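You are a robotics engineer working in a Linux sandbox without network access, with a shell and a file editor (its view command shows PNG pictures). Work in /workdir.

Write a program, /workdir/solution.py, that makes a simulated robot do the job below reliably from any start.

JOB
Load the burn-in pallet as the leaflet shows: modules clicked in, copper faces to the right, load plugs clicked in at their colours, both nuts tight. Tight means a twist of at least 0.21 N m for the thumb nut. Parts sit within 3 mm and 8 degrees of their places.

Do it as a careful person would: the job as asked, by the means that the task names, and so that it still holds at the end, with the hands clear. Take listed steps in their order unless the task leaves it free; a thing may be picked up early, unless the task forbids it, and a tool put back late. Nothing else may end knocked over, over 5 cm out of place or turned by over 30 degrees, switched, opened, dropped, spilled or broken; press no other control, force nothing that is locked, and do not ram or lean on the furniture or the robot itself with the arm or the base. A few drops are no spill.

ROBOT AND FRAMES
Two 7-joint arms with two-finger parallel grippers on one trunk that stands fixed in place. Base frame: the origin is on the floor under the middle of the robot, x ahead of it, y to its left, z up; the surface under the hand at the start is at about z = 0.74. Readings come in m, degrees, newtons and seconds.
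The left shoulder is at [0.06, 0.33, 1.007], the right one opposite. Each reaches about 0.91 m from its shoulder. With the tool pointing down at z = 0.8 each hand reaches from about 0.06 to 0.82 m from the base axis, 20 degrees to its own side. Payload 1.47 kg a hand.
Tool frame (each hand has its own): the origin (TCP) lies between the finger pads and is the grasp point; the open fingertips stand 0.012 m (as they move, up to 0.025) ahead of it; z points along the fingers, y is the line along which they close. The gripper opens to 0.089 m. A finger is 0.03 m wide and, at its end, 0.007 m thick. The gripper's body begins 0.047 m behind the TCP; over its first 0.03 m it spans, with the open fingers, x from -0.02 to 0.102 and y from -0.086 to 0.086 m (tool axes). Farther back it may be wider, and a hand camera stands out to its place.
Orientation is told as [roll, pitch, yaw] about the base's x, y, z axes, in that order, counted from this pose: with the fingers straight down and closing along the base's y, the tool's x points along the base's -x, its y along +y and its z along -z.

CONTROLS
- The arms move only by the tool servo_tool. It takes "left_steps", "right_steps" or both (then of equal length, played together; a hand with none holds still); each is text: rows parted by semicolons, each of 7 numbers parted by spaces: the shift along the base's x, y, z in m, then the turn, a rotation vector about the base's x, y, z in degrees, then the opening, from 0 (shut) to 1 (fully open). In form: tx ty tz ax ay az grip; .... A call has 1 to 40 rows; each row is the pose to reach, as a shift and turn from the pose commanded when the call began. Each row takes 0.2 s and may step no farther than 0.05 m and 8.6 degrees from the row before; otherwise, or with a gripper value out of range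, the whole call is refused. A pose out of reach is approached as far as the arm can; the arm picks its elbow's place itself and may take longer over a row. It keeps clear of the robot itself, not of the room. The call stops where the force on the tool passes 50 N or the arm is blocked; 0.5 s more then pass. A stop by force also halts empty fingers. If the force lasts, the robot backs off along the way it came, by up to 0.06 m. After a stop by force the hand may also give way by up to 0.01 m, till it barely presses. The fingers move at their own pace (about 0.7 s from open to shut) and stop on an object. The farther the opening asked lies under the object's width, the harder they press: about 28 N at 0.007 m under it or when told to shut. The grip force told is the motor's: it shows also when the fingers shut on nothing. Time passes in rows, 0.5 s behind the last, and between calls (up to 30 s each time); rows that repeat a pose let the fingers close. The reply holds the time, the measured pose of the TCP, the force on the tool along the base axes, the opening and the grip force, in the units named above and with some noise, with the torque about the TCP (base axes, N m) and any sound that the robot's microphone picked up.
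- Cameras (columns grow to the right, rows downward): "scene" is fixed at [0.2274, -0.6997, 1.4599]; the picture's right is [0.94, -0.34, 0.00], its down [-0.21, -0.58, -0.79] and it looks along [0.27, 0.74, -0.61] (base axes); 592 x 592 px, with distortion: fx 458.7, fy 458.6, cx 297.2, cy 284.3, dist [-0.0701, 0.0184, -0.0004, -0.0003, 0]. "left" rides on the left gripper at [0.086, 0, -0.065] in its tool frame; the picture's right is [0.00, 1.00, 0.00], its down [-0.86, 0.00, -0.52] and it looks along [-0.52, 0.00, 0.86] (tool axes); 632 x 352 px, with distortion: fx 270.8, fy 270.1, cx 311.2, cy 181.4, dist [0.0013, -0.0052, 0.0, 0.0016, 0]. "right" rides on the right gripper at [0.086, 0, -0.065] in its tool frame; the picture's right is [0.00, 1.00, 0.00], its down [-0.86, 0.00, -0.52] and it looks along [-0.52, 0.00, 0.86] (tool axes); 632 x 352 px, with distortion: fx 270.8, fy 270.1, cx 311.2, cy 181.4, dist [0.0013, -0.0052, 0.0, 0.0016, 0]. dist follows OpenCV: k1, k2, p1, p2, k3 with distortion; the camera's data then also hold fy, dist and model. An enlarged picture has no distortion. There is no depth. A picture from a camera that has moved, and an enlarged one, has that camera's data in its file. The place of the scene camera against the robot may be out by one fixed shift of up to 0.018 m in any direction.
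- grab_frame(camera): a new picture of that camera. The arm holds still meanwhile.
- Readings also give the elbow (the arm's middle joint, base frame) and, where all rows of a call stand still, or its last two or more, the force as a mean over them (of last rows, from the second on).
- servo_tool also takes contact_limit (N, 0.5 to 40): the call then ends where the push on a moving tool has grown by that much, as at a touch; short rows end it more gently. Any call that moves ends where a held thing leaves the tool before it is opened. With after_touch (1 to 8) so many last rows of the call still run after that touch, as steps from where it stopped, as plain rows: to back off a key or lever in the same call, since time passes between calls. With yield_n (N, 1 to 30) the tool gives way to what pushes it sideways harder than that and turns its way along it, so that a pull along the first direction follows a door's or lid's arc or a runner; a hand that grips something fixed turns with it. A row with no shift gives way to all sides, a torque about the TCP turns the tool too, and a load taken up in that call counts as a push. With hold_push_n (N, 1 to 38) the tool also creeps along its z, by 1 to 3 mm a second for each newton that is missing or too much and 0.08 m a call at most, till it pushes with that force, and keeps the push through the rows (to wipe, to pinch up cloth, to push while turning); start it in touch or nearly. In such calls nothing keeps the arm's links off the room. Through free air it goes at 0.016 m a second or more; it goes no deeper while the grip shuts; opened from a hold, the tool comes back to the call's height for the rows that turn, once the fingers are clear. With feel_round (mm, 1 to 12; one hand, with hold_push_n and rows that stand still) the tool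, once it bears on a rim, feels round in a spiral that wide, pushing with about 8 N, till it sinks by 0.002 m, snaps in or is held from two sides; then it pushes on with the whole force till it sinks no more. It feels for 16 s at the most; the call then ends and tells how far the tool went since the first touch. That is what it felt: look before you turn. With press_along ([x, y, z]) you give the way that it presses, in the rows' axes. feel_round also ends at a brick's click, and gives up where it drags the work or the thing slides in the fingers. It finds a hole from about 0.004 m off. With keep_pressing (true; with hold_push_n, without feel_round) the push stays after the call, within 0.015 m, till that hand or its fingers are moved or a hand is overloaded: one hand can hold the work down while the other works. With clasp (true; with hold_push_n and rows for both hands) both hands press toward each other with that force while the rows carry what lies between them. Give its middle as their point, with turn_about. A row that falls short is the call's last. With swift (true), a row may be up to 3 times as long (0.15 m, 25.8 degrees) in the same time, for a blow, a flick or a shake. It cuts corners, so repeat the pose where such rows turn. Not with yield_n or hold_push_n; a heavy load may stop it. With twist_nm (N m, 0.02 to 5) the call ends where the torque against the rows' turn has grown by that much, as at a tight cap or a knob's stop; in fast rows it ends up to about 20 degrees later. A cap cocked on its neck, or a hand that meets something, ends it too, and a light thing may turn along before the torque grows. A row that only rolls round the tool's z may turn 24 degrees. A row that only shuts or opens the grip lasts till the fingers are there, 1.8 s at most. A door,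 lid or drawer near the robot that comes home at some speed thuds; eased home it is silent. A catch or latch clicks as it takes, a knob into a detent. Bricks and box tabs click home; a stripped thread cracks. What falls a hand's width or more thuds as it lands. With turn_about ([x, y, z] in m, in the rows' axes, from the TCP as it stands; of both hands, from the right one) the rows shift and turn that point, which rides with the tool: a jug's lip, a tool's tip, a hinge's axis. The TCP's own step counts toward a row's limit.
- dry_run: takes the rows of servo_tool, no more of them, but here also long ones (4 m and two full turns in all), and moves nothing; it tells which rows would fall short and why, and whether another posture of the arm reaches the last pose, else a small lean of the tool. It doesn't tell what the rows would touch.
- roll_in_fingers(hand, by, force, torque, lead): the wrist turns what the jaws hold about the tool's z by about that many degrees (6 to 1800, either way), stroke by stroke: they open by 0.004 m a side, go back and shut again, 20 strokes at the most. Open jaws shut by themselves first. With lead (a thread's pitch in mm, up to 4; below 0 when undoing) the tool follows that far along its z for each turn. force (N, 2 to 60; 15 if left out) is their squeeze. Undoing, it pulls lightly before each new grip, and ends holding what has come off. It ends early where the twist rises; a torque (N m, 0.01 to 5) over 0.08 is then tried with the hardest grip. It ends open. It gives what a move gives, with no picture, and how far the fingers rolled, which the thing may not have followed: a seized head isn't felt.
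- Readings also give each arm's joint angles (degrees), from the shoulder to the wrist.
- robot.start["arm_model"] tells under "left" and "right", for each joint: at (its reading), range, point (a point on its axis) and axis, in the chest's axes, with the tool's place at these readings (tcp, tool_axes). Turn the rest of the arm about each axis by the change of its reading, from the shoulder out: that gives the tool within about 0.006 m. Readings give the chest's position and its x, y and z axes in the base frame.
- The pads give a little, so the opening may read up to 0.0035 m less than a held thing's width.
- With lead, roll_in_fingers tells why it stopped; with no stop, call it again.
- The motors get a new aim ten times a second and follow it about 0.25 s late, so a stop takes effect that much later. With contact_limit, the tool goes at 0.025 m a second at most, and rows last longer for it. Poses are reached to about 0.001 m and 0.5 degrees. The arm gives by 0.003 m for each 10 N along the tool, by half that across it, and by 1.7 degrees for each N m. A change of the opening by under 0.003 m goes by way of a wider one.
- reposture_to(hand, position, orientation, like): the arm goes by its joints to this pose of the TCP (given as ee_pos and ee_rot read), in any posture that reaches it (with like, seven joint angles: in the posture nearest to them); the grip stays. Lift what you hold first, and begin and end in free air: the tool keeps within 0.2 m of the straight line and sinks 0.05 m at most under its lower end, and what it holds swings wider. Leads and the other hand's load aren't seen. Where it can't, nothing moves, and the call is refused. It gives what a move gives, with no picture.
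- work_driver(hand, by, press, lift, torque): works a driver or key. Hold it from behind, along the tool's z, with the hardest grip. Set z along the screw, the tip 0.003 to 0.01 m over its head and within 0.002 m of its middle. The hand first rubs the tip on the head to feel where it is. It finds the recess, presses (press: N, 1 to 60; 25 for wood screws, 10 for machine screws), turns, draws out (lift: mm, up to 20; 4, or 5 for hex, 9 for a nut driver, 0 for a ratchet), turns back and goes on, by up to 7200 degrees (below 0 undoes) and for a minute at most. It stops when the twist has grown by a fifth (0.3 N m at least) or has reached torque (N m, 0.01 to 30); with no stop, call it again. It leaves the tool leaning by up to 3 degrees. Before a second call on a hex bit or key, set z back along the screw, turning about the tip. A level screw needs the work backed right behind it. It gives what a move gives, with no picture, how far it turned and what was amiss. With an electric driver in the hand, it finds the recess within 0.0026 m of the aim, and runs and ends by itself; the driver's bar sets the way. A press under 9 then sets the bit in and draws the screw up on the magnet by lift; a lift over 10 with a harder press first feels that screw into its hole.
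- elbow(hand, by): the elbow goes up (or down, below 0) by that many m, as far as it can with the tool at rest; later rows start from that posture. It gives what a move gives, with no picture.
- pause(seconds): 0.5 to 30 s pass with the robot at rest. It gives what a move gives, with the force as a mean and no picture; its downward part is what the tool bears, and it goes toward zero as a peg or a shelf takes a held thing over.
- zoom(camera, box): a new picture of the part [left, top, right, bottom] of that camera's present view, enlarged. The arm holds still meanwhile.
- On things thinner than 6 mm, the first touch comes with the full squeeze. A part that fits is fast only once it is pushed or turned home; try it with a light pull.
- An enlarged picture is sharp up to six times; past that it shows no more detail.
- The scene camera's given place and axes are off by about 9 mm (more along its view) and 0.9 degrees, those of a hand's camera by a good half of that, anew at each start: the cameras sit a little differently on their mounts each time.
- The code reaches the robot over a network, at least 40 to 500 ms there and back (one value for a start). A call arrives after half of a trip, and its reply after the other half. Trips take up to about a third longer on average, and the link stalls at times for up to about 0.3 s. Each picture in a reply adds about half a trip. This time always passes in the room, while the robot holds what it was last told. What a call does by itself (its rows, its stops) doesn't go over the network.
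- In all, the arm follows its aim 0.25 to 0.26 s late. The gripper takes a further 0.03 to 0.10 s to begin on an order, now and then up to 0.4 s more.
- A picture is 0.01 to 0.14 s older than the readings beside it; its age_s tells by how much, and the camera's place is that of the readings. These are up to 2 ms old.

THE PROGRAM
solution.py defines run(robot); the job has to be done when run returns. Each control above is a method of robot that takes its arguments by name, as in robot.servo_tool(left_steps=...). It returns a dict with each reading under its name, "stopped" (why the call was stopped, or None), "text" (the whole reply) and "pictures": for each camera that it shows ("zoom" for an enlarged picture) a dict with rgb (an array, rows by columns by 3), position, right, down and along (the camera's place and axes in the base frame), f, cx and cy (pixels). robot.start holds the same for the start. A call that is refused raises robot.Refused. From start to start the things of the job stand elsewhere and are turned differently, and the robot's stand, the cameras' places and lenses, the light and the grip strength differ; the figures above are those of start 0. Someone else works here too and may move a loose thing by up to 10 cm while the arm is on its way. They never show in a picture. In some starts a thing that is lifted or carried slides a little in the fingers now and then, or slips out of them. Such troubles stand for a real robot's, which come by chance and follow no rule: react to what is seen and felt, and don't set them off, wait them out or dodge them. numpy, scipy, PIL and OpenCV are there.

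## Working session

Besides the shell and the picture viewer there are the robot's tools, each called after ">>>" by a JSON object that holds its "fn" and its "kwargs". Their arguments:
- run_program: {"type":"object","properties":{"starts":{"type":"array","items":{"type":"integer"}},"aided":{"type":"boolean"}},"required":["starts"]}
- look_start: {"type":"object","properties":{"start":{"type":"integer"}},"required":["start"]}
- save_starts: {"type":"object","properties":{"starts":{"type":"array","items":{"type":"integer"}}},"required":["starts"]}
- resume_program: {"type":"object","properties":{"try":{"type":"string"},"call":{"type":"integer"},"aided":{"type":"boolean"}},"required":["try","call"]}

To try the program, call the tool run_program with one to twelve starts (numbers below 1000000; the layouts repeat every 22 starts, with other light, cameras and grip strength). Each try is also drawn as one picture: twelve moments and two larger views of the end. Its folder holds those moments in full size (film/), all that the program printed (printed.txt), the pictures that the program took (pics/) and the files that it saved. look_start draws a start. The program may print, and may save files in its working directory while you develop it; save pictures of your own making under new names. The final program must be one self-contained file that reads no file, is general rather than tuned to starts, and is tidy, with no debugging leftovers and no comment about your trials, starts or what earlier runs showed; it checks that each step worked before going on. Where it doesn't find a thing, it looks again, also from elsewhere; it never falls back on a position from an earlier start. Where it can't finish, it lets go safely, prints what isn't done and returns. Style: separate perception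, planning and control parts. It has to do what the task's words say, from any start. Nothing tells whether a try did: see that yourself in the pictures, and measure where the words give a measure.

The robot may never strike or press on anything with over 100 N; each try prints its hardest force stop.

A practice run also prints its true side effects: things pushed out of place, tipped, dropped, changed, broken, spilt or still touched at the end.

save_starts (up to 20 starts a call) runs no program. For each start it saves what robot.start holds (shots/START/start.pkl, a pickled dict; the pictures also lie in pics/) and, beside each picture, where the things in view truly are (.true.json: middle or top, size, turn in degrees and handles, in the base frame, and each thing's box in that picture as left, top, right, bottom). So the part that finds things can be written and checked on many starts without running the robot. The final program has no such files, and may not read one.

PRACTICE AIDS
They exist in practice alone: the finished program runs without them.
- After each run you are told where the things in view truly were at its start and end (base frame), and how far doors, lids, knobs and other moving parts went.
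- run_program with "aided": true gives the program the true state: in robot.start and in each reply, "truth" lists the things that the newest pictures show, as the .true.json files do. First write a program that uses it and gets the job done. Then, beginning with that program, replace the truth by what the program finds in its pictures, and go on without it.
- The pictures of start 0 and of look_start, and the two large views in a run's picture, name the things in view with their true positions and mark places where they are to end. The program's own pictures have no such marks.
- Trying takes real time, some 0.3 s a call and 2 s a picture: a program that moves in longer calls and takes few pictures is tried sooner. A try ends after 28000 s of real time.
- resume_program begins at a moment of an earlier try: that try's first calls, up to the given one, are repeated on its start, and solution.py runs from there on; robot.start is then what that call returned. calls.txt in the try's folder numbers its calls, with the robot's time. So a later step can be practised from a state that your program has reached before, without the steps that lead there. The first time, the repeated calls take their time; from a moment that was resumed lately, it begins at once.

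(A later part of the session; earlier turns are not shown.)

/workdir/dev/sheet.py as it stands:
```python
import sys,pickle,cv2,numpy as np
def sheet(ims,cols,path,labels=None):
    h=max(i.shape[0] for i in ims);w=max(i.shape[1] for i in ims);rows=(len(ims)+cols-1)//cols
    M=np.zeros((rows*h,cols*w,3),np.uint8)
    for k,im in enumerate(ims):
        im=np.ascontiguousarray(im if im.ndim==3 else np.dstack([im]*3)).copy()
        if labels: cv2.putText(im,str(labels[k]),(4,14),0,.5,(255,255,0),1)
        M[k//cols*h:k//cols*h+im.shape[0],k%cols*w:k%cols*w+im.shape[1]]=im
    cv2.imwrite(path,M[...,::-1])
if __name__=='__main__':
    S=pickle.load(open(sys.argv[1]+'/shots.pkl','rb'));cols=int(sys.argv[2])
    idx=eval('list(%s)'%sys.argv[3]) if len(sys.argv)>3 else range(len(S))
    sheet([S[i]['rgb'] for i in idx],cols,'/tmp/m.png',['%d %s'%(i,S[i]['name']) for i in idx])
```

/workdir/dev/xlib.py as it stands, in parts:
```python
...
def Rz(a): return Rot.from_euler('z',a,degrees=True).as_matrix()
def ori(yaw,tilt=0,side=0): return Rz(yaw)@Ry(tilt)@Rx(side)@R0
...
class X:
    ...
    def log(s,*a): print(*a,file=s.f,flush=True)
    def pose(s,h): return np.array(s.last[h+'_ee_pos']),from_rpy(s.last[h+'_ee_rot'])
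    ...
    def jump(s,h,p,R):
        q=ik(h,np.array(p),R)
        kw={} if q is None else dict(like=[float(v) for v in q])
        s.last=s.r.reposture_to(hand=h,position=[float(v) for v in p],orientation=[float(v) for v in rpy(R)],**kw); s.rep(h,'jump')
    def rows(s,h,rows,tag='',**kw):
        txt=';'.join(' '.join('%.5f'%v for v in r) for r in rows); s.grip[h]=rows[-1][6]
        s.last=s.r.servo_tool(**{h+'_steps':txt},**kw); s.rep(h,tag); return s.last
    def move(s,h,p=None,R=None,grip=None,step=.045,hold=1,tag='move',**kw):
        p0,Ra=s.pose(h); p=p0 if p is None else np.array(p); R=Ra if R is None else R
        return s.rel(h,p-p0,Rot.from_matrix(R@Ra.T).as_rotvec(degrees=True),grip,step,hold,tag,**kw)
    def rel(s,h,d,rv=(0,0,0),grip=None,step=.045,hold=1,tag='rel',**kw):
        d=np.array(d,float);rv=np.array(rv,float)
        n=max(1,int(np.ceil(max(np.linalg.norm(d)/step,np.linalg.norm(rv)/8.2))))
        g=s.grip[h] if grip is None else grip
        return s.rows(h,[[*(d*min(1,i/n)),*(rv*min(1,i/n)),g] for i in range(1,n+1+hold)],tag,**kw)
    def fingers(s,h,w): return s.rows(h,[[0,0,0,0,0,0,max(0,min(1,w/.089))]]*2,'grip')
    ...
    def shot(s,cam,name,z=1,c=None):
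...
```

```bash
cd /workdir; cut -c1-175 runs/007_start22/log.txt | sed -e "s/\['stopped in row/[STOP/" | head -130; python3 dev/sheet.py runs/007_start22 3
```

```text
1797882131.1249175
jump           r 3.3 [ 575.3 -197.3  260.2] [0.1, 0.0, 180.0] F [-0.2, 0.6, 0.4] T [0.01, -0.02, 0.0] w 0.0887 0.0 
jump           l 6.7 [-235.5   43.4  139.7] [0.0, -0.2, 175.1] F [0.3, -0.2, 0.0] T [-0.03, 0.03, 0.02] w 0.0886 0.2 
grip           l 8.2 [-235.3   43.3  140. ] [0.0, -0.1, 175.0] F [-0.13, 0.06, -0.05] T [0.0, 0.03, 0.03] w 0.0454 0.0 
move           l 9.6 [-236.2   42.4   42.7] [0.0, -0.2, 175.0] F [0.6, -0.2, -0.2] T [0.01, 0.04, 0.0] w 0.0454 0.1 
grip           l 11.2 [-236.3   42.3   43.2] [0.0, -0.1, 175.0] F [0.18, 0.12, -0.1] T [0.01, 0.05, 0.01] w 0.0202 27.8 
rel            l 13.1 [-235.4   43.5  178.6] [0.0, 0.0, 175.0] F [-0.1, 0.1, -0.9] T [-0.04, -0.01, 0.01] w 0.0202 27.9 
move           l 15.3 [  0.9  25.6 174.1] [0.1, 0.0, 179.3] F [-0.4, -0.3, -0.5] T [-0.03, 0.01, 0.01] w 0.0202 27.8 
move           l 16.6 [ 0.2 24.  84.9] [-0.2, 0.1, 179.2] F [-0.4, 0.5, -0.4] T [0.02, 0.0, 0.02] w 0.0202 27.6 
go             l 18.0 [-0.  25.2 82.7] [-0.2, 0.1, 179.3] F [-0.6, -0.8, -1.0] T [-0.03, 0.0, 0.0] w 0.0202 27.5 
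  fix          l 18.9 [-0.6 24.3 81.1] [0.5, -0.2, 179.3] F [-1.3, 0.5, -0.6] T [-0.01, 0.0, -0.02] w 0.0202 28.0 
try 0 0 0      l 20.6 [-0.2 23.9 66.4] [0.5, 0.0, 179.2] F [0.7, -0.3, -0.7] T [0.02, -0.12, -0.02] w 0.0202 27.8 [STOP 5 (left hand): the force on the tool changed
rel            l 21.7 [-1.4 23.4 87.4] [0.5, -0.2, 179.3] F [0.0, -0.2, -1.3] T [0.0, 0.02, 0.01] w 0.0202 28.2 
go             l 22.7 [ 1.9 25.8 81.8] [-0.2, 0.1, 179.3] F [0.0, -0.7, -0.7] T [-0.04, -0.02, 0.0] w 0.0202 28.1 
  fix          l 23.6 [ 1.9 25.6 81.7] [-0.2, 0.1, 179.3] F [0.3, -0.4, -1.2] T [0.02, 0.01, 0.0] w 0.0202 27.6 
try 1.5 0 0    l 25.0 [ 0.5 24.  73.4] [-0.3, -0.1, 179.2] F [-1.6, 0.4, -1.2] T [0.0, 0.07, -0.03] w 0.0202 28.2 [STOP 3 (left hand): the force on the tool changed
rel            l 26.0 [ 0.5 25.2 95. ] [-0.2, 0.1, 179.3] F [0.2, 0.4, -0.6] T [0.0, -0.02, -0.01] w 0.0202 28.2 
go             l 27.1 [-1.1 25.8 82. ] [0.1, -0.3, 179.3] F [0.0, 0.2, -0.3] T [0.0, -0.03, 0.01] w 0.0202 28.4 
  fix          l 28.0 [-1.5 24.5 81.5] [0.3, 0.3, 179.3] F [0.3, -0.2, -0.4] T [-0.01, 0.0, -0.02] w 0.0202 28.3 
try -1.5 0 0   l 29.4 [-1.  24.5 74.4] [0.3, 0.3, 179.3] F [-0.5, -0.5, -0.8] T [0.0, 0.02, 0.01] w 0.0202 27.8 [STOP 3 (left hand): the force on the tool changed b
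rel            l 30.5 [-1.5 25.  94.1] [0.3, 0.4, 179.3] F [0.1, -0.2, -0.4] T [-0.02, 0.05, -0.01] w 0.0202 27.9 
go             l 31.6 [ 3.3 25.1 82.7] [-0.2, 0.2, 179.3] F [0.4, 0.4, -1.5] T [0.02, 0.02, 0.0] w 0.0202 27.5 
  fix          l 32.5 [ 2.2 24.7 82.1] [0.1, -0.3, 179.3] F [-0.6, 0.4, -1.5] T [-0.01, -0.03, 0.01] w 0.0202 27.8 
try 2.5 0 0    l 33.9 [ 0.7 24.9 74.2] [0.0, -0.4, 179.3] F [1.1, 1.5, -0.7] T [0.05, -0.03, -0.05] w 0.0202 27.9 [STOP 4 (left hand): the force on the tool changed
rel            l 35.0 [ 2. 25. 94.] [0.1, -0.3, 179.3] F [-0.7, -0.3, -1.8] T [-0.01, 0.03, 0.02] w 0.0202 28.3 
go             l 36.1 [ 1.  25.9 82. ] [0.1, -0.3, 179.3] F [0.0, -0.6, -1.2] T [-0.03, -0.02, 0.03] w 0.0202 28.4 
  fix          l 36.9 [-1.1 27.1 82. ] [-0.2, 0.2, 179.3] F [0.3, 0.5, -0.4] T [0.03, -0.03, 0.01] w 0.0202 27.7 
try 0 1.5 0    l 38.3 [-0.4 27.6 77. ] [-0.2, 0.2, 179.3] F [-0.4, 0.9, 1.3] T [-0.05, -0.05, 0.02] w 0.0202 28.4 [STOP 4 (left hand): the force on the tool changed
rel            l 39.4 [-0.5 27.  95.5] [-0.2, 0.1, 179.3] F [-0.1, 0.1, -0.6] T [0.0, -0.04, -0.02] w 0.0202 27.9 
go             l 40.5 [ 0.3 22.7 82.8] [-0.2, 0.1, 179.3] F [-0.5, 0.8, -0.8] T [0.0, -0.01, 0.01] w 0.0202 28.2 
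  fix          l 41.4 [ 0.3 22.6 82.4] [-0.2, 0.1, 179.3] F [0.5, 0.3, -1.7] T [0.02, -0.02, 0.06] w 0.0202 27.7 
try 0 -2.5 0   l 43.2 [-0.2 23.4 65.5] [0.3, 0.7, 179.3] F [3.8, -1.2, -3.8] T [-0.04, -0.14, 0.01] w 0.0202 27.7 [STOP 6 (left hand): the force on the tool changed
rel            l 44.3 [ 0.9 21.  86.9] [0.0, -0.2, 179.3] F [0.4, -0.8, -0.5] T [0.01, -0.01, 0.01] w 0.0202 27.6 
go             l 45.4 [-1.1 25.5 81.9] [0.3, 0.1, -177.6] F [-0.8, 0.2, -0.9] T [-0.01, -0.04, 0.0] w 0.0202 28.0 
  fix          l 46.3 [ 0.2 25.  81.8] [-0.1, -0.1, -177.6] F [0.9, -0.2, -0.8] T [0.01, 0.05, -0.01] w 0.0202 27.7 
try 0 0 3      l 47.6 [ 0.4 26.  77.2] [-0.1, -0.2, -177.6] F [-0.6, 0.8, 1.3] T [0.01, 0.1, -0.01] w 0.0202 28.3 [STOP 3 (left hand): the force on the tool changed
rel            l 48.7 [-0.  24.8 96.4] [-0.1, -0.1, -177.6] F [0.4, 0.0, -1.0] T [0.01, 0.02, 0.02] w 0.0202 27.8 
go             l 49.8 [-0.5 24.4 81. ] [0.0, 0.2, 179.2] F [0.2, 0.1, -2.3] T [0.0, -0.03, -0.01] w 0.0202 28.0 
  fix          l 50.7 [ 0.4 25.7 83.1] [0.0, 0.3, 179.3] F [-0.6, -0.1, -1.5] T [0.01, -0.01, -0.03] w 0.0202 28.1 
final          l 52.0 [ 0.4 24.3 73.7] [-0.1, 0.0, 179.2] F [-0.4, 0.4, -0.6] T [0.02, -0.02, 0.0] w 0.0202 28.3 [STOP 3 (left hand): the force on the tool changed 
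push           l 53.3 [ 1.  25.2 75. ] [-0.1, 0.0, 179.2] F [-5.05, 1.79, 2.48] T [0.06, 0.05, -0.01] w 0.0202 27.4 
push           l 54.6 [ 0.9 25.1 74.8] [-0.1, 0.1, 179.1] F [-6.17, 1.65, 4.82] T [0.07, 0.01, -0.03] w 0.0202 28.5 
push           l 56.0 [ 0.9 25.  74.7] [-0.1, 0.1, 179.1] F [-6.65, 1.78, 6.65] T [0.04, 0.08, -0.11] w 0.0202 27.5 
push           l 57.2 [ 0.8 25.  74.6] [-0.1, 0.1, 179.1] F [-6.59, 1.51, 6.5] T [0.08, 0.08, -0.07] w 0.0202 27.6 
push           l 58.5 [ 0.8 24.9 74.5] [-0.1, 0.1, 179.0] F [-7.55, 2.23, 8.1] T [0.08, 0.11, -0.05] w 0.0202 28.5 
push           l 59.9 [ 0.8 25.  74.4] [-0.1, 0.1, 179.0] F [-9.64, 3.31, 11.46] T [0.09, 0.15, -0.11] w 0.0202 28.7 
push           l 61.1 [ 0.7 24.7 73.9] [-0.1, 0.4, 179.1] F [-13.1, 3.02, 13.7] T [0.13, -0.02, -0.07] w 0.0202 28.1 
push           l 62.4 [ 0.6 24.2 66.2] [0.0, -0.3, 179.1] F [-5.9, 0.76, 4.07] T [0.02, 0.25, -0.05] w 0.0202 27.9 
push           l 63.7 [ 0.6 24.1 65.9] [0.0, -0.1, 179.1] F [-8.29, 1.46, 6.82] T [0.03, 0.17, -0.06] w 0.0202 27.5 
push           l 65.0 [ 0.6 24.  65.8] [-0.1, -0.1, 179.1] F [-9.03, 2.13, 8.72] T [0.06, 0.18, -0.04] w 0.0202 27.5 
push           l 66.3 [ 0.7 24.  65.3] [-0.1, -0.1, 179.1] F [-9.7, 2.44, 9.93] T [0.07, 0.22, -0.04] w 0.0202 27.6 
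push           l 67.5 [ 0.7 24.  64.9] [-0.1, 0.0, 179.1] F [-11.15, 2.75, 12.3] T [0.12, 0.21, -0.06] w 0.0202 28.2 
ease           l 69.5 [ 0.7 24.  64.9] [-0.1, -0.1, 179.1] F [-5.2, 0.8, 0.1] T [-0.03, 0.02, -0.06] w 0.0202 28.0 
grip           l 71.4 [ 0.7 23.9 64.9] [-0.1, -0.1, 179.1] F [-0.12, 0.26, 0.09] T [-0.01, -0.02, -0.01] w 0.0404 0.0 
rel            l 72.9 [  0.8  26.2 175.7] [-0.1, 0.0, 179.1] F [-0.1, 0.0, 0.2] T [0.01, -0.01, -0.01] w 0.0402 0.0 
move           l 76.0 [-387.1   -5.6  178. ] [0.1, -0.1, -159.8] F [0.7, -0.2, -0.7] T [0.06, 0.04, 0.02] w 0.0446 0.1 
move           l 77.5 [-387.7   -5.2   66.6] [0.1, 0.0, -159.9] F [1.6, -0.2, -0.6] T [-0.02, 0.0, 0.01] w 0.0443 0.1 
grip           l 78.8 [-387.8   -5.2   66.9] [0.1, 0.1, -159.9] F [0.17, -0.06, 0.24] T [0.0, 0.03, 0.01] w 0.0222 28.0 
rel            l 80.5 [-390.5   -4.5  207.6] [0.0, 0.1, -159.9] F [0.6, -0.1, 0.5] T [0.01, -0.01, -0.04] w 0.0222 28.6 
move           l 82.5 [-148.1   27.7  201.4] [0.0, 0.0, 179.0] F [0.1, 0.0, -0.8] T [0.01, -0.01, -0.01] w 0.0222 28.4 
go             l 84.1 [-150.5   23.   176.7] [0.0, 0.0, 179.1] F [-0.3, -0.2, -0.5] T [-0.01, -0.01, -0.01] w 0.0222 27.3 
  fix          l 84.9 [-147.9   25.3  178.8] [-0.1, 0.0, 179.0] F [0.1, -0.3, -1.4] T [-0.01, -0.02, -0.02] w 0.0222 27.9 
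sleeve 1 0     l 86.4 [-148.1   25.2  173.1] [0.0, 0.0, 179.1] F [0.2, 0.2, -0.2] T [0.0, -0.03, -0.01] w 0.0222 27.7 [STOP 4 (left hand): the force on the tool cha
rel            l 87.5 [-147.8   24.4  187.2] [0.0, 0.0, 179.1] F [0.5, 0.2, -0.6] T [-0.02, 0.02, 0.01] w 0.0222 27.6 
go             l 88.6 [-147.6   24.9  178.1] [0.0, 0.0, 178.6] F [0.4, -0.6, -0.1] T [0.02, 0.03, -0.04] w 0.0222 28.1 
  fix          l 89.5 [-149.3   25.2  178.1] [0.0, 0.0, 179.1] F [0.2, 0.2, -0.7] T [-0.01, 0.03, -0.02] w 0.0222 28.0 
sleeve 2 0     l 90.9 [-148.3   26.5  173.3] [0.0, 0.0, 179.1] F [0.2, 0.1, 0.0] T [0.03, 0.0, -0.03] w 0.0222 27.3 [STOP 4 (left hand): the force on the tool chang
rel            l 92.0 [-148.1   24.4  186.6] [0.0, 0.0, 179.1] F [0.3, -0.3, 0.0] T [0.0, -0.01, -0.01] w 0.0222 28.4 
go             l 93.1 [-147.1   25.1  177.7] [0.0, 0.0, 179.1] F [0.4, 0.0, -0.9] T [-0.01, -0.01, 0.0] w 0.0222 27.5 
  fix          l 94.0 [-147.2   25.1  177.7] [0.0, 0.0, 179.1] F [-0.8, 0.3, -0.1] T [0.02, -0.01, 0.02] w 0.0222 27.7 
sleeve 3 0     l 95.3 [-147.1   25.5  173.2] [0.0, 0.0, 179.1] F [0.5, -0.4, 1.1] T [0.04, 0.02, 0.0] w 0.0222 28.2 [STOP 3 (left hand): the force on the tool chang
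rel            l 96.3 [-147.4   24.8  187.1] [0.0, 0.0, 179.1] F [0.6, -0.4, 0.2] T [0.0, 0.03, -0.01] w 0.0222 27.8 
go             l 97.4 [-150.8   27.5  177.7] [0.0, 0.0, 179.1] F [-0.5, -0.1, -0.8] T [-0.01, -0.03, 0.0] w 0.0222 28.4 
  fix          l 98.3 [-149.2   27.1  177.9] [-0.1, 0.0, 178.6] F [0.4, 1.1, -1.2] T [-0.04, 0.01, -0.03] w 0.0222 28.0 
sleeve 0 2     l 100.0 [-149.1   27.4  162.2] [-0.1, 0.0, 178.6] F [-0.4, 0.4, -0.6] T [0.01, 0.0, -0.01] w 0.0222 28.1 
rel            l 101.1 [-148.3   27.6  176.5] [0.0, 0.0, 178.6] F [0.3, 0.2, -0.3] T [0.0, 0.02, -0.01] w 0.0222 27.4 
go             l 102.1 [-149.6   24.1  178.1] [0.0, 0.0, 179.1] F [-0.2, 0.0, 0.2] T [0.03, -0.04, 0.0] w 0.0222 27.8 
  fix          l 103.0 [-150.3   22.5  178. ] [0.0, 0.0, 179.1] F [0.2, -0.8, 0.0] T [-0.02, -0.03, 0.03] w 0.0222 27.6 
sleeve 0 -2    l 104.5 [-151.2   22.9  173.2] [0.0, 0.0, 179.1] F [0.1, 0.5, 0.6] T [-0.01, 0.01, 0.06] w 0.0222 28.1 [STOP 4 (left hand): the force on the tool cha
rel            l 105.5 [-151.9   23.4  187.2] [0.0, 0.0, 179.1] F [0.1, -0.3, 0.6] T [0.01, 0.01, 0.02] w 0.0222 28.0 
go             l 106.6 [-149.5   24.3  178.3] [0.0, 0.0, 179.1] F [0.3, -1.1, 1.0] T [-0.04, -0.01, -0.03] w 0.0222 27.7 
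  fix          l 107.5 [-150.2   25.2  177.2] [0.0, 0.0, 179.1] F [0.2, 1.7, -0.4] T [0.01, 0.0, 0.03] w 0.0222 28.3 
sleeve 0 0     l 108.8 [-149.9   24.3  173.3] [0.0, 0.0, 179.1] F [-0.6, -0.2, -0.4] T [0.02, 0.03, -0.02] w 0.0222 27.8 [STOP 3 (left hand): the force on the tool 
rel            l 109.9 [-149.    23.7  186.6] [0.0, 0.0, 179.1] F [-0.5, 0.8, -0.3] T [0.04, 0.02, 0.02] w 0.0222 27.6 
sleeve down    l 111.6 [-149.1   24.9  173.1] [-0.1, 0.0, 179.1] F [0.3, 0.4, 0.0] T [0.01, -0.03, 0.02] w 0.0222 27.8 [STOP 5 (left hand): the force on the tool ch
grip           l 112.9 [-149.5   23.7  173.4] [-0.1, 0.0, 179.1] F [-0.47, -0.37, -0.06] T [0.02, 0.03, -0.04] w 0.0499 0.1 
rel            l 114.4 [-150.4   24.7  293.5] [-0.1, 0.1, 179.1] F [-0.1, 0.4, 0.1] T [-0.02, -0.02, -0.01] w 0.0499 0.1 
move           l 116.9 [-326.5 -158.1  259.1] [0.2, -0.1, -170.3] F [1.0, -0.2, 1.0] T [0.02, 0.0, 0.0] w 0.0499 0.0 
move           r 120.1 [  93.  -178.2  182.4] [-0.2, 0.0, -160.0] F [-0.5, 1.5, -0.4] T [0.02, 0.03, -0.03] w 0.0698 0.1 
move           r 121.6 [  98.5 -177.9   59.5] [0.2, -0.1, -160.0] F [-0.5, -0.5, 0.4] T [0.0, 0.01, -0.05] w 0.0698 0.1 
grip           r 123.1 [  98.5 -177.9   59.7] [0.2, -0.1, -160.0] F [-0.1, 0.09, 0.21] T [0.0, 0.02, 0.01] w 0.0405 27.8 
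rel            r 124.8 [  95.7 -179.   197.1] [0.2, -0.1, -160.0] F [-0.1, 0.5, -0.6] T [-0.02, -0.01, -0.01] w 0.0405 27.8 
move           r 127.5 [ 12.    1.8 193.2] [-0.1, 0.1, -98.3] F [0.0, -0.2, -1.4] T [0.01, -0.03, -0.03] w 0.0405 27.7 ['right hand out of reach, approached as far as the arm 
move           r 128.5 [  9.8   8.1 171.2] [0.1, 0.1, -96.0] F [0.0, 0.4, -1.3] T [-0.01, -0.04, 0.03] w 0.0405 27.5 ['right hand out of reach, approached as far as the arm ca
go             r 129.6 [  8.9  11.6 161.1] [0.3, 0.2, -94.5] F [-0.5, -0.3, -0.5] T [-0.01, 0.04, -0.01] w 0.0405 28.2 ['right hand out of reach, approached as far as the arm 
  fix          r 130.8 [  8.1  12.  154.8] [0.3, 0.1, -94.0] F [-0.1, 0.3, 0.1] T [-0.02, 0.02, 0.01] w 0.0405 28.2 ['right hand out of reach, approached as far as the arm can
sink 1 0 0     r 133.3 [  6.4  12.2 122.5] [0.4, 0.4, -94.0] F [-0.5, 0.7, 0.8] T [0.05, -0.02, 0.0] w 0.0405 27.5 [STOP 9 (right hand): the force on the tool chang
rel            r 134.5 [  7.   12.8 143.4] [0.1, 0.3, -94.0] F [0.7, -0.6, -0.7] T [0.08, -0.01, -0.01] w 0.0405 28.0 
go             r 135.5 [  5.9  16.  136.5] [0.2, 0.2, -93.0] F [0.5, -0.4, -1.0] T [-0.04, -0.01, -0.01] w 0.0405 28.3 ['right hand out of reach, approached as far as the arm 
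  fix          r 136.4 [  5.3  16.  135.8] [0.3, 0.3, -92.5] F [0.1, 0.3, -0.4] T [0.01, 0.0, -0.01] w 0.0405 28.3 ['right hand out of reach, approached as far as the arm can:
sink 2 0 0     r 138.1 [  5.1  16.  122. ] [0.3, 0.3, -92.4] F [-0.4, 0.8, 0.2] T [0.02, -0.02, 0.03] w 0.0405 28.2 [STOP 5 (right hand): the force on the tool chan
rel            r 139.2 [  6.3  14.9 142.4] [0.3, 0.3, -92.5] F [-0.8, 0.3, -0.6] T [-0.02, 0.01, -0.01] w 0.0405 27.5 
go             r 140.1 [  6.3  14.9 142.2] [0.3, 0.3, -92.5] F [0.2, -0.5, -0.2] T [0.02, 0.0, 0.0] w 0.0405 28.5 ['right hand out of reach, approached as far as the arm can: 
  fix          r 141.0 [  6.2  15.5 138.9] [0.3, 0.3, -91.9] F [0.6, -0.3, 0.3] T [-0.01, 0.02, 0.02] w 0.0405 28.1 ['right hand out of reach, approached as far as the arm can
sink 3 0 0     r 142.9 [  6.7  15.7 122. ] [0.5, 0.6, -91.9] F [0.2, -0.1, 0.1] T [-0.01, 0.03, -0.02] w 0.0405 27.2 [STOP 6 (right hand): the force on the tool cha
rel            r 144.0 [  5.6  15.3 142.6] [0.6, 0.1, -91.9] F [-0.3, -0.1, -0.7] T [-0.04, 0.01, 0.03] w 0.0405 28.1 
go             r 144.9 [  5.9  15.1 140.6] [0.6, 0.1, -92.0] F [-0.3, -0.9, -0.3] T [-0.05, -0.03, 0.0] w 0.0405 28.1 ['right hand out of reach, approached as far as the arm c
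  fix          r 145.7 [  5.9  15.6 139.3] [0.5, 0.0, -91.9] F [-0.4, 0.0, -0.8] T [0.01, -0.02, -0.03] w 0.0405 27.7 ['right hand out of reach, approached as far as the arm c
sink -2 0 0    r 147.5 [  5.8  16.  122. ] [0.6, 0.2, -92.0] F [0.8, 0.1, 0.9] T [0.01, 0.01, 0.0] w 0.0405 27.1 [STOP 5 (right hand): the force on the tool changed
rel            r 148.6 [  6.9  16.7 142.4] [0.6, 0.1, -91.9] F [0.2, 0.8, -0.7] T [0.03, 0.03, -0.03] w 0.0405 28.7 
go             r 149.4 [  7.2  16.7 140.6] [0.6, 0.1, -91.4] F [0.1, 0.2, -0.4] T [-0.01, -0.02, 0.01] w 0.0405 27.7 ['right hand out of reach, approached as far as the arm ca
  fix          r 150.3 [  6.9  16.9 139.8] [0.3, 0.4, -91.0] F [-0.3, 1.1, -0.6] T [0.01, -0.01, 0.0] w 0.0405 27.9 ['right hand out of reach, approached as far as the arm can
sink 0 0 4     r 152.1 [  7.   16.4 122.1] [0.4, 0.6, -91.0] F [0.5, 0.3, 0.9] T [-0.03, 0.0, 0.0] w 0.0405 28.1 [STOP 6 (right hand): the force on the tool changed
rel            r 153.4 [  7.6  16.7 142.3] [0.3, 0.5, -91.0] F [-0.2, -0.6, 0.2] T [-0.01, -0.03, -0.02] w 0.0405 28.0 
go             r 154.2 [  7.7  16.6 141.8] [0.2, 0.4, -91.0] F [0.4, 0.1, -1.1] T [-0.02, -0.02, -0.04] w 0.0405 28.1 ['right hand out of reach, approached as far as the arm c
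  fix          r 155.1 [  7.4  16.8 139.9] [0.2, 0.4, -91.0] F [0.2, 0.4, -1.2] T [0.0, -0.02, -0.04] w 0.0405 28.0 ['right hand out of reach, approached as far as the arm can
sink 0 0 0     r 156.8 [  7.2  14.9 122.2] [0.4, 0.5, -91.0] F [0.2, 0.3, -0.4] T [0.0, -0.01, -0.04] w 0.0405 27.8 [STOP 5 (right hand): the force on the tool chan
rel            r 157.8 [  7.7  14.3 141.9] [0.3, 0.5, -91.0] F [-0.8, 0.5, 0.2] T [-0.02, -0.02, 0.02] w 0.0405 27.3 
sink final     r 160.1 [  6.2  15.6 121.8] [0.5, 0.8, -90.9] F [-0.2, -0.8, 1.0] T [0.04, 0.04, 0.02] w 0.0405 27.8 [STOP 7 (right hand): the force on the tool chan
grip           r 161.3 [  6.2  15.5 121.8] [0.5, 0.8, -90.9] F [-0.37, -0.04, -0.04] T [-0.05, -0.02, -0.01] w 0.0601 0.0 
rel            r 162.6 [  6.6  14.2 165.6] [0.7, 1.2, -90.9] F [-0.2, 0.1, 0.3] T [-0.01, 0.0, -0.02] w 0.0601 0.0 ['right hand out of reach, approached as far as the arm can:
move           r 166.1 [284.6  98.5 190.7] [-0.2, 0.0, -179.9] F [-0.8, -0.4, -0.3] T [0.04, 0.03, 0.03] w 0.04 0.0 
move           r 167.7 [286.8  95.3  51.3] [-0.1, -0.1, -179.9] F [-0.4, -1.0, -0.8] T [-0.03, -0.03, 0.0] w 0.04 0.0 
grip           r 169.0 [286.5  95.2  51.3] [0.3, 0.1, -179.8] F [-0.07, 0.04, -0.15] T [0.0, -0.03, 0.01] w 0.016 27.7 
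rel            r 170.7 [287.   97.2  72.8] [0.3, 0.1, -179.8] F [0.0, 0.2, 0.2] T [-0.01, -0.04, 0.02] w 0.016 28.4 
rel            r 172.1 [287.4  97.3 183.4] [0.0, -0.2, -179.9] F [-0.4, 0.7, 0.3] T [0.03, 0.0, -0.01] w 0.016 28.1 
move           r 175.2 [103.  -57.8 172.8] [0.3, 0.0, -90.8] F [0.4, 0.0, -0.2] T [-0.01, 0.03, -0.01] w 0.016 27.7 
move           r 176.8 [104.4 -59.   81.1] [-0.2, 0.0, -90.5] F [1.1, 0.5, -0.4] T [-0.02, -0.01, 0.03] w 0.016 27.6 
go             r 178.2 [104.9 -57.8  80.8] [-0.2, 0.0, -90.5] F [0.8, 0.3, 0.3] T [-0.01, 0.0, 0.0] w 0.016 28.1 
  fix          r 179.1 [105.3 -58.6  81.5] [0.3, 0.2, -91.0] F [0.5, 0.0, -0.4] T [0.01, -0.03, 0.0] w 0.016 28.5 
```

View /tmp/m.png

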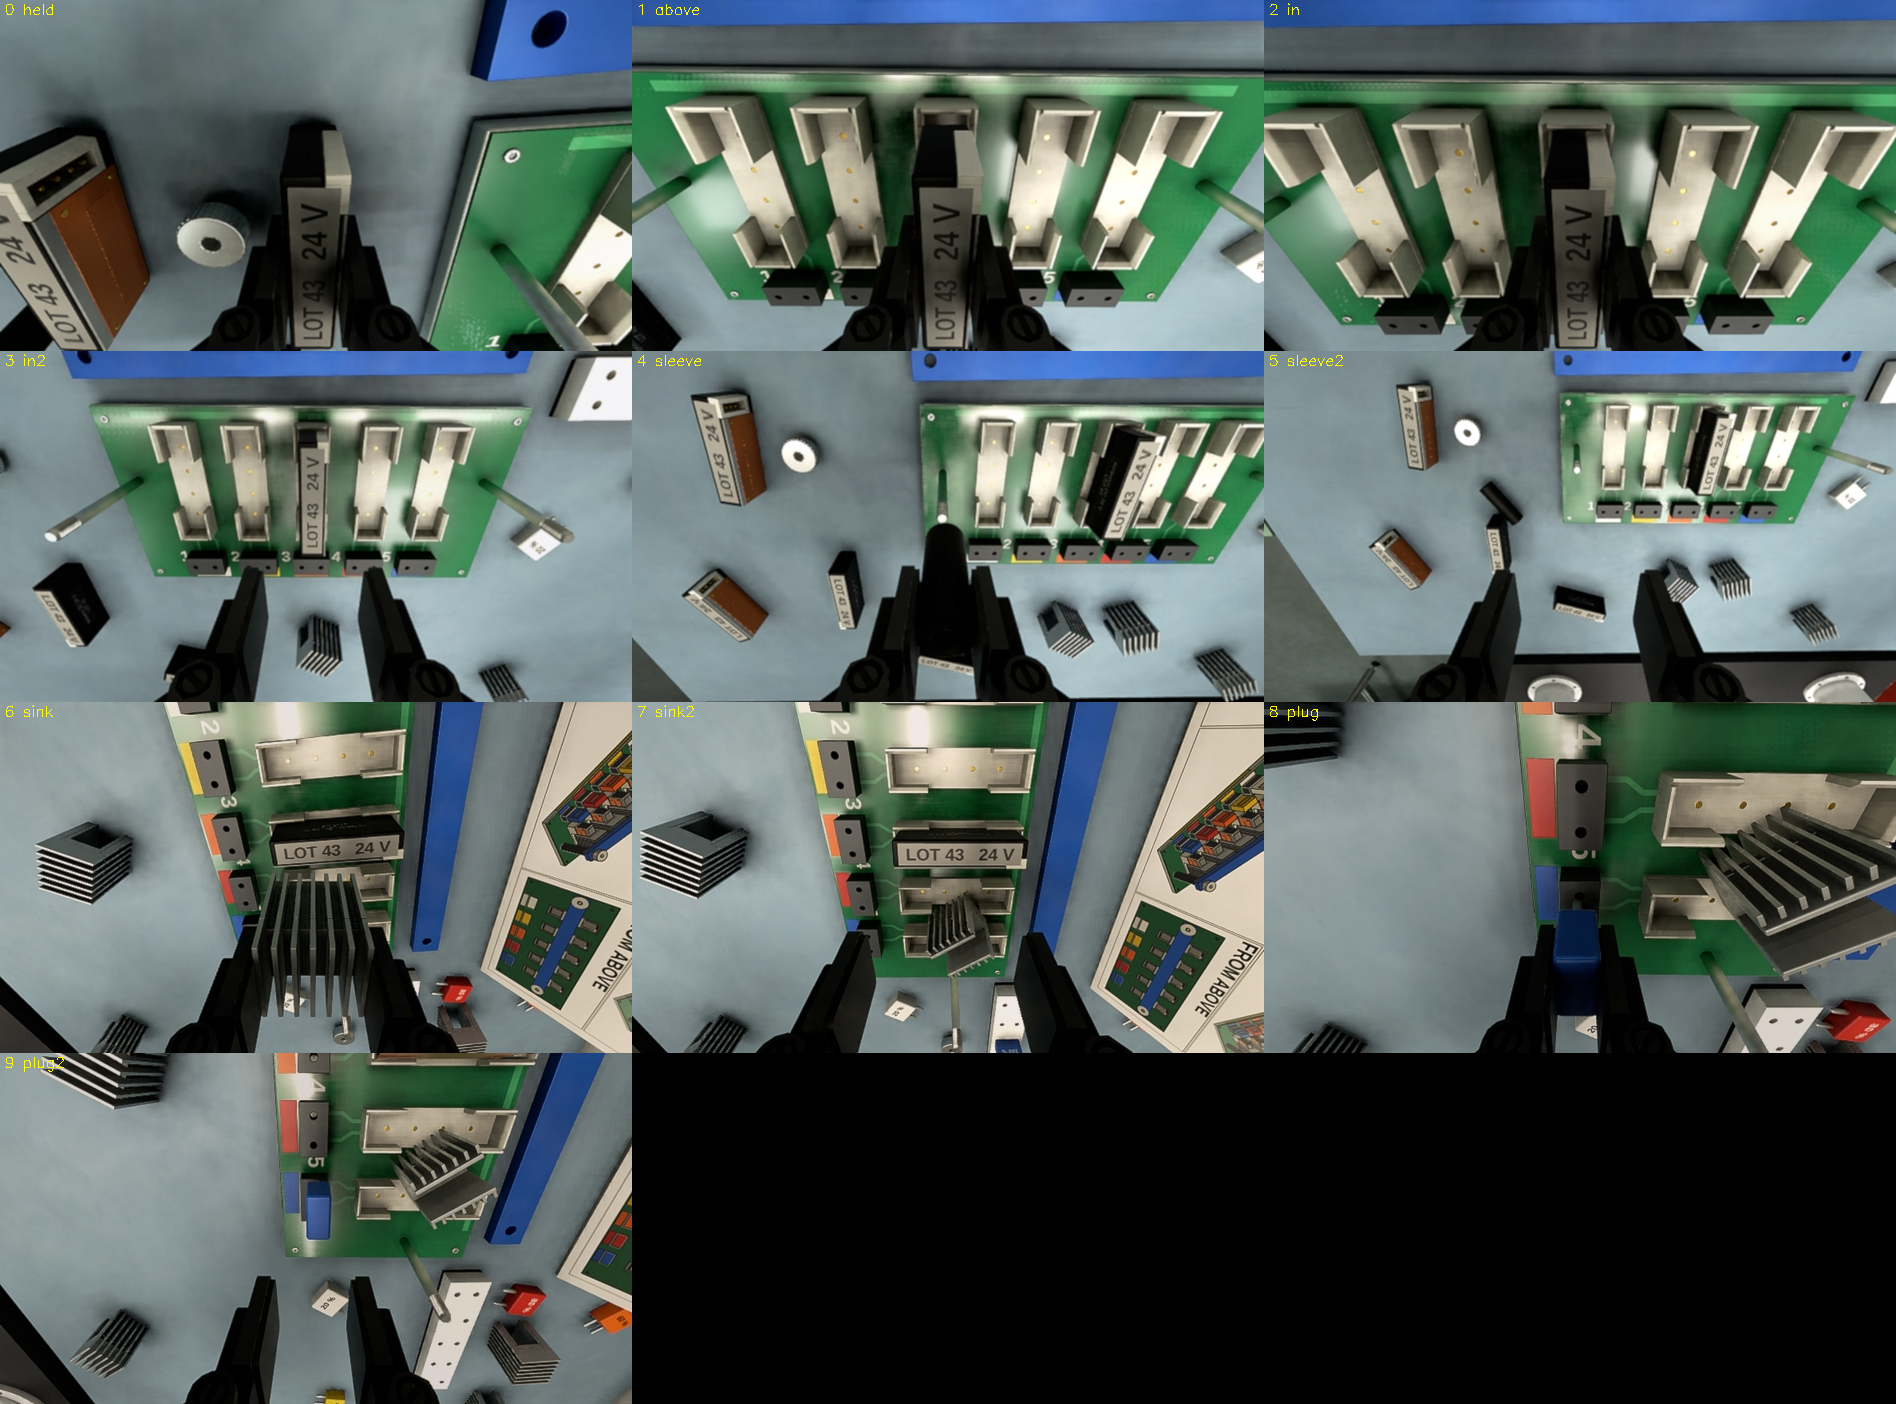

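```bash
cd /workdir; cut -c1-150 runs/007_start22/log.txt | sed -e "s/\['stopped in row/[STOP/" | tail -n +131 | grep -v '^go\|^rel'
cat > solution.py <<'E'
import sys; sys.path.insert(0,'/workdir/dev')
from xlib import *
PY=-90.7; PP=np.array([.604,.1222,.74])
def pal(x,y,z): return PP+Rz(PY)@np.array([x,y,z])*1e-3
def run(robot):
    x=X(robot); x.log(time.time())
    x.frame=lambda p:Rz(-PY)@(p-PP)*1e3
    def down(h,dz,lim,tag,step=.005): x.rel(h,[0,0,-dz],step=step,contact_limit=lim,tag=tag)
    def feel(h,N,w,n=3,**kw):
        x.rows(h,[[0,0,0,0,0,0,0]]*n,'feel',hold_push_n=N,feel_round=w,**kw); x.log('   ',[l for l in x.last['text'].split('\n') if not l.startswith(('left_','right_','chest','time_s','left joints','right joints','stops so far'))],[k for k in x.last if not k.startswith(('left_','right_','chest'))])
    def push(h,N,n=10,**kw): x.rows(h,[[0,0,0,0,0,0,0]]*n,'push %d'%N,hold_push_n=N,**kw)
    x.jump('right',[.4,-.45,1.0],ori(180,0))
    h='left'
    for (mx,my,ya),slot,off in (((.65,.357,175),0,(2,2)),((.657,.455,169),-52,(-1.5,-1))):
        x.jump(h,[mx,my,.92],ori(ya,0)); x.fingers(h,.045)
        x.move(h,[mx,my,.74+.042-.024+.025],ori(ya,0)); x.fingers(h,0)
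        x.rel(h,[0,0,.135])
        R=ori(PY+270,0); top=17+42-24+25
        x.move(h,pal(slot,25,top+115),R); x.move(h,pal(slot+off[0],25+off[1],top+22),R)
        if slot==0:
            feel(h,20,4); push(h,30); push(h,38)
        else:
            x.rel(h,[0,0,-.03],step=.003,yield_n=1.5,tag='yield'); x.rel(h,[0,0,-.01],step=.003,yield_n=1.5,tag='yield'); push(h,25); push(h,38)
        x.shot(h,'in',1.01)
        x.fingers(h,.04); x.rel(h,[0,0,.02],tag='ease'); x.rel(h,[0,0,.11]); x.shot(h,'in2',1.01)
    # sleeves
    for (sx,sy),px,ya in (((.604,.51),-150,200),):
        x.move(h,[sx,sy,.93],ori(ya,0),grip=.5); x.move(h,[sx,sy,.74+.066],ori(ya,0)); x.fingers(h,0)
        x.rel(h,[0,0,.14]); R=ori(179,0); x.move(h,pal(px,25,66+135),R); x.move(h,pal(px,25,66+112),R); x.shot(h,'sleeve',1.01)
        feel(h,8,5); x.shot(h,'sleeve',1.01)
        down(h,.1,6,'sleeve down'); x.fingers(h,.05); x.rel(h,[0,0,.12]); x.shot(h,'sleeve2',1.01)
    # heat sink
    for (sx,sy,ya),slot,off in (((.424,.116,150),0,(2,0)),):
        x.move(h,[sx,sy,.93],ori(ya,0),grip=.07/.089); x.move(h,[sx,sy,.74+.054-.016+.024],ori(ya,0)); x.fingers(h,0)
        x.rel(h,[0,0,.135]); R=ori(PY+180,0); top=24.6+54-16+24
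        x.move(h,pal(slot,25,top+110),R); x.move(h,pal(slot,25,top+42),R); x.shot(h,'sink',1.01)
        for dx,dy,da in ((1.5,0,0),(3,0,0),(-1.5,0,0),(-3,0,0),(0,0,4),(0,0,0)):
            x.move(h,pal(slot+dx,25+dy,top+42),ori(PY+180+da,0)); down(h,.05,5,'sink %s %s %s'%(dx,dy,da)); x.rel(h,[0,0,.02])
        down(h,.03,5,'sink final'); feel(h,10,4); x.fingers(h,.06); x.rel(h,[0,0,.12]); x.shot(h,'sink2',1.01)
    x.move(h,[.45,.45,1.0],ori(170,0))
    # flat plug, tilted
    h='right'
    Q=np.array([.5699,-.3092,.74]); ya=82.6   # pins point along the plug's -y
    up=Rz(-97.4)@np.array([0,1,0]); x.log('top end',up)
    R=ori(ya+180,-28)
    x.log('tool z',R[:,2],'tool x',R[:,0])
    tip=Q+up*.001+[0,0,.0015+.0155*np.sin(np.radians(28))]+up*.003; tcp=tip-R[:,2]*.0245
    x.jump(h,tcp+[0,0,.1],R); x.fingers(h,.05); x.move(h,tcp+[0,0,.02],R); x.move(h,tcp,R,contact_limit=5); x.shot(h,'plug',1.01); x.fingers(h,0); x.shot(h,'plug',1.01)
    p,Rm=x.pose(h); Rp=np.c_[np.cross([0,0,-1],up),[0,0,-1],up]; G=(Rp.T@(p-(Q-up*.014+[0,0,.008])),Rp.T@Rm); x.log('grasp',G)
    x.rel(h,[0,0,.12])
    Rs=Rz(PY); 
    if (Rs@G[1])[:,2]@Rs[:,1]<0: Rs=Rz(PY+180)
    R=Rs@G[1]; T=pal(-52,-58,29.2)+Rs@G[0]
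    x.jump(h,T+[0,0,.12],R); x.move(h,T+[0,0,.018],R); x.shot(h,'plug',1.01)
    feel(h,15,4,press_along=[0,0,-1]); x.shot(h,'plug',1.01); push(h,25,press_along=[0,0,-1]); x.shot(h,'plug',1.01)
    x.fingers(h,.042); x.rel(h,[0,0,.1]); x.shot(h,'plug2',1.01)
    x.log(time.time())
E
```

```text
plug 1 0 0     r 180.6 [104.8 -57.4  74.2] [0.4, 0.3, -91.0] F [-1.8, 0.0, 3.1] T [-0.03, 0.02, -0.01] w 0.016 28.1 [STOP 4 (right hand): t
  fix          r 183.7 [105.3 -58.3  80.8] [0.1, -0.4, -91.0] F [0.2, -0.3, -0.9] T [-0.02, 0.0, -0.02] w 0.016 28.1 
plug 2 0 0     r 185.6 [106.  -58.   60.2] [0.0, -0.1, -91.1] F [0.9, -0.5, -2.0] T [0.06, -0.04, 0.03] w 0.016 28.4 ['heard: snap', 'stopped in row 6
  fix          r 188.8 [103.1 -57.5  80.8] [0.0, -0.2, -90.6] F [0.0, -0.6, -0.3] T [0.01, -0.01, 0.01] w 0.016 27.9 
plug -1 0 0    r 190.1 [103.2 -58.1  74.1] [0.0, -0.1, -90.6] F [0.8, -0.2, 1.1] T [-0.01, 0.03, 0.0] w 0.016 28.0 [STOP 3 (right hand): th
  fix          r 193.2 [101.2 -57.6  80.8] [0.0, -0.2, -90.6] F [0.1, -0.1, 0.7] T [-0.01, -0.04, -0.01] w 0.016 27.6 
plug -2 0 0    r 194.5 [101.6 -57.8  74.1] [0.0, -0.2, -90.6] F [-0.4, -1.0, 0.4] T [-0.02, 0.01, -0.03] w 0.016 28.1 [STOP 3 (right hand):
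  fix          r 197.6 [104.2 -56.   81. ] [-0.2, -0.2, -90.7] F [-0.6, 0.4, -0.7] T [-0.02, -0.01, -0.01] w 0.016 27.7 
plug 0 1 0     r 198.9 [104.3 -56.2  74. ] [-0.2, -0.2, -90.7] F [0.6, 0.7, 0.1] T [0.03, -0.01, 0.0] w 0.016 27.9 [STOP 3 (right hand): th
  fix          r 201.9 [104.2 -59.4  80.9] [-0.4, 0.3, -90.8] F [-0.3, 0.1, 0.1] T [-0.02, 0.03, 0.0] w 0.016 27.8 
plug 0 -1 0    r 203.3 [103.6 -58.2  74.2] [-0.4, 0.2, -90.7] F [-0.1, -0.5, 0.7] T [0.0, -0.01, 0.03] w 0.016 27.6 [STOP 4 (right hand): t
  fix          r 206.4 [103.8 -54.8  82. ] [0.2, 0.0, -90.7] F [-0.2, -0.5, -0.4] T [-0.02, -0.01, 0.02] w 0.016 27.6 
plug 0 2 0     r 207.8 [105.1 -54.8  74.1] [0.2, 0.0, -90.7] F [0.5, -0.4, -0.4] T [-0.02, -0.04, 0.04] w 0.016 27.4 [STOP 4 (right hand): 
  fix          r 210.8 [104.1 -59.5  81.5] [0.1, -0.1, -90.7] F [0.4, 0.3, -0.1] T [-0.01, -0.02, 0.01] w 0.016 27.9 
plug 0 -2 0    r 212.2 [104.1 -60.   74.2] [0.1, -0.1, -90.7] F [0.4, -0.1, -0.1] T [0.03, -0.02, 0.01] w 0.016 27.8 [STOP 4 (right hand): 
  fix          r 215.3 [103.5 -58.1  81. ] [0.5, -0.2, -84.8] F [-1.2, -0.2, 0.3] T [0.0, -0.02, 0.0] w 0.016 27.7 
plug 0 0 6     r 216.7 [103.8 -58.5  74.1] [0.5, -0.2, -84.9] F [0.1, 0.1, 0.9] T [-0.02, -0.02, 0.0] w 0.016 27.7 [STOP 4 (right hand): th
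  fix          r 219.7 [103.7 -58.   80.3] [-0.2, 0.2, -91.0] F [0.4, 0.9, -0.9] T [0.03, 0.01, 0.03] w 0.016 28.2 
plug 0 0 0     r 221.1 [103.3 -57.8  74.2] [-0.1, 0.2, -91.0] F [-0.6, 0.4, 0.0] T [-0.02, -0.03, -0.02] w 0.016 28.1 [STOP 3 (right hand):
plug final     r 223.9 [103.1 -57.6  74.2] [-0.1, 0.2, -91.0] F [0.9, 0.3, 0.4] T [0.0, -0.02, 0.02] w 0.016 27.8 [STOP 5 (right hand): the
push           r 225.2 [103.1 -57.8  74.1] [-0.1, 0.1, -91.0] F [-0.65, -0.34, 3.09] T [-0.03, 0.04, 0.02] w 0.016 27.9 
push           r 226.5 [103.  -57.7  74.1] [-0.1, 0.1, -91.0] F [-0.73, -1.11, 4.85] T [-0.05, 0.02, -0.02] w 0.016 28.1 
push           r 227.8 [102.8 -57.4  74. ] [-0.1, 0.1, -91.0] F [-2.32, -1.92, 8.39] T [-0.1, 0.08, 0.03] w 0.016 27.9 
push           r 229.1 [102.6 -57.3  74. ] [0.0, 0.2, -91.0] F [-2.19, -2.13, 9.12] T [-0.09, 0.07, 0.02] w 0.016 28.0 
push           r 230.3 [102.4 -57.   74. ] [0.0, 0.2, -91.0] F [-2.11, -2.03, 10.56] T [-0.14, 0.1, 0.01] w 0.016 27.7 
push           r 231.6 [102.4 -56.7  74. ] [0.2, 0.4, -91.0] F [-2.17, -0.95, 12.36] T [-0.11, 0.1, -0.02] w 0.016 27.5 
push           r 232.9 [102.1 -56.4  73.9] [0.2, 0.4, -91.0] F [-3.59, -2.14, 15.82] T [-0.12, 0.17, -0.02] w 0.016 28.4 
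push           r 234.2 [102.  -56.1  73.9] [0.3, 0.4, -91.0] F [-3.14, -1.7, 17.05] T [-0.16, 0.07, -0.01] w 0.016 28.2 
push           r 235.5 [101.7 -56.1  74. ] [0.3, 0.4, -91.0] F [-2.97, -2.32, 18.36] T [-0.18, 0.13, 0.03] w 0.016 27.7 
push           r 236.8 [101.4 -55.7  74. ] [0.4, 0.5, -91.0] F [-4.02, -3.02, 21.29] T [-0.2, 0.15, -0.03] w 0.016 27.9 
push           r 238.1 [101.2 -55.2  73.8] [0.5, 0.5, -91.0] F [-4.2, -2.82, 23.63] T [-0.17, 0.19, 0.01] w 0.016 27.9 
push           r 239.4 [100.8 -54.7  73.7] [0.5, 0.5, -91.0] F [-4.85, -3.68, 24.57] T [-0.2, 0.19, -0.02] w 0.016 27.9 
ease           r 241.1 [100.9 -54.8  73.8] [0.7, 0.7, -91.0] F [1.7, 0.9, 11.5] T [-0.07, -0.1, -0.01] w 0.016 28.4 
grip           r 242.7 [100.9 -54.8  73.9] [0.6, 0.6, -91.0] F [0.08, -0.14, 0.34] T [0.01, 0.02, 0.0] w 0.0299 0.1 
1797882491.9182272
```

>>> {"fn": "run_program", "kwargs": {"starts": [22], "aided": true}}

```text
start 22: the program ran to its end; ended at 186 s after 94 calls; force stops 0; side effects: none; picture: runs/008_start22/film.png
truly, at the start (base frame, m): burn-in pallet middle [0.604, 0.122, 0.793], turned -91.0 degrees; locking bar middle [0.723, 0.13, 0.746], turned -90.0 degrees; heat sink middle [0.424, 0.116, 0.767], turned -30.0 degrees; heat sink middle [0.424, 0.03, 0.767], turned -160.0 degrees; heat sink middle [0.317, -0.151, 0.767], turned 35.0 degrees; heat sink middle [0.789, -0.317, 0.767], turned 173.0 degrees; heat sink middle [0.776, -0.17, 0.767], turned -174.0 degrees; long sleeve middle [0.604, 0.51, 0.773], turned -125.0 degrees; long sleeve middle [0.767, 0.259, 0.773], turned 113.0 degrees; power module middle [0.368, 0.27, 0.761], turned 160.0 degrees; power module middle [0.489, 0.388, 0.761], turned 87.0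 degrees; power module middle [0.466, 0.542, 0.761], turned -68.0 degrees; power module middle [0.65, 0.357, 0.761], turned -95.0 degrees; power module middle [0.657, 0.455, 0.761], turned -101.0 degrees; white load plug middle [0.566, -0.109, 0.748], turned -125.0 degrees; yellow load plug middle [0.563, -0.308, 0.748], turned 82.0 degrees
truly, at the end (base frame, m): burn-in pallet middle [0.604, 0.122, 0.793], turned -91.0 degrees; locking bar middle [0.723, 0.13, 0.746], turned -90.0 degrees; heat sink middle [0.63, 0.122, 0.793], turned -92.0 degrees; heat sink middle [0.424, 0.03, 0.767], turned -160.0 degrees; heat sink middle [0.317, -0.151, 0.767], turned 35.0 degrees; heat sink middle [0.789, -0.317, 0.767], turned 173.0 degrees; heat sink middle [0.776, -0.17, 0.767], turned -174.0 degrees; long sleeve middle [0.632, 0.272, 0.787], turned -146.0 degrees; long sleeve middle [0.767, 0.259, 0.773], turned 113.0 degrees; power module middle [0.375, 0.28, 0.761], turned 161.0 degrees; power module middle [0.489, 0.388, 0.761], turned 87.0 degrees; power module middle [0.466, 0.542, 0.761], turned -68.0 degrees; power module middle [0.629, 0.122, 0.779], turned -91.0 degrees; power module middle [0.633, 0.174, 0.787], turned -91.0 degrees; white load plug middle [0.566, -0.109, 0.748], turned -125.0 degrees; yellow load plug middle [0.563, 0.174, 0.785], turned -1.0 degrees
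```

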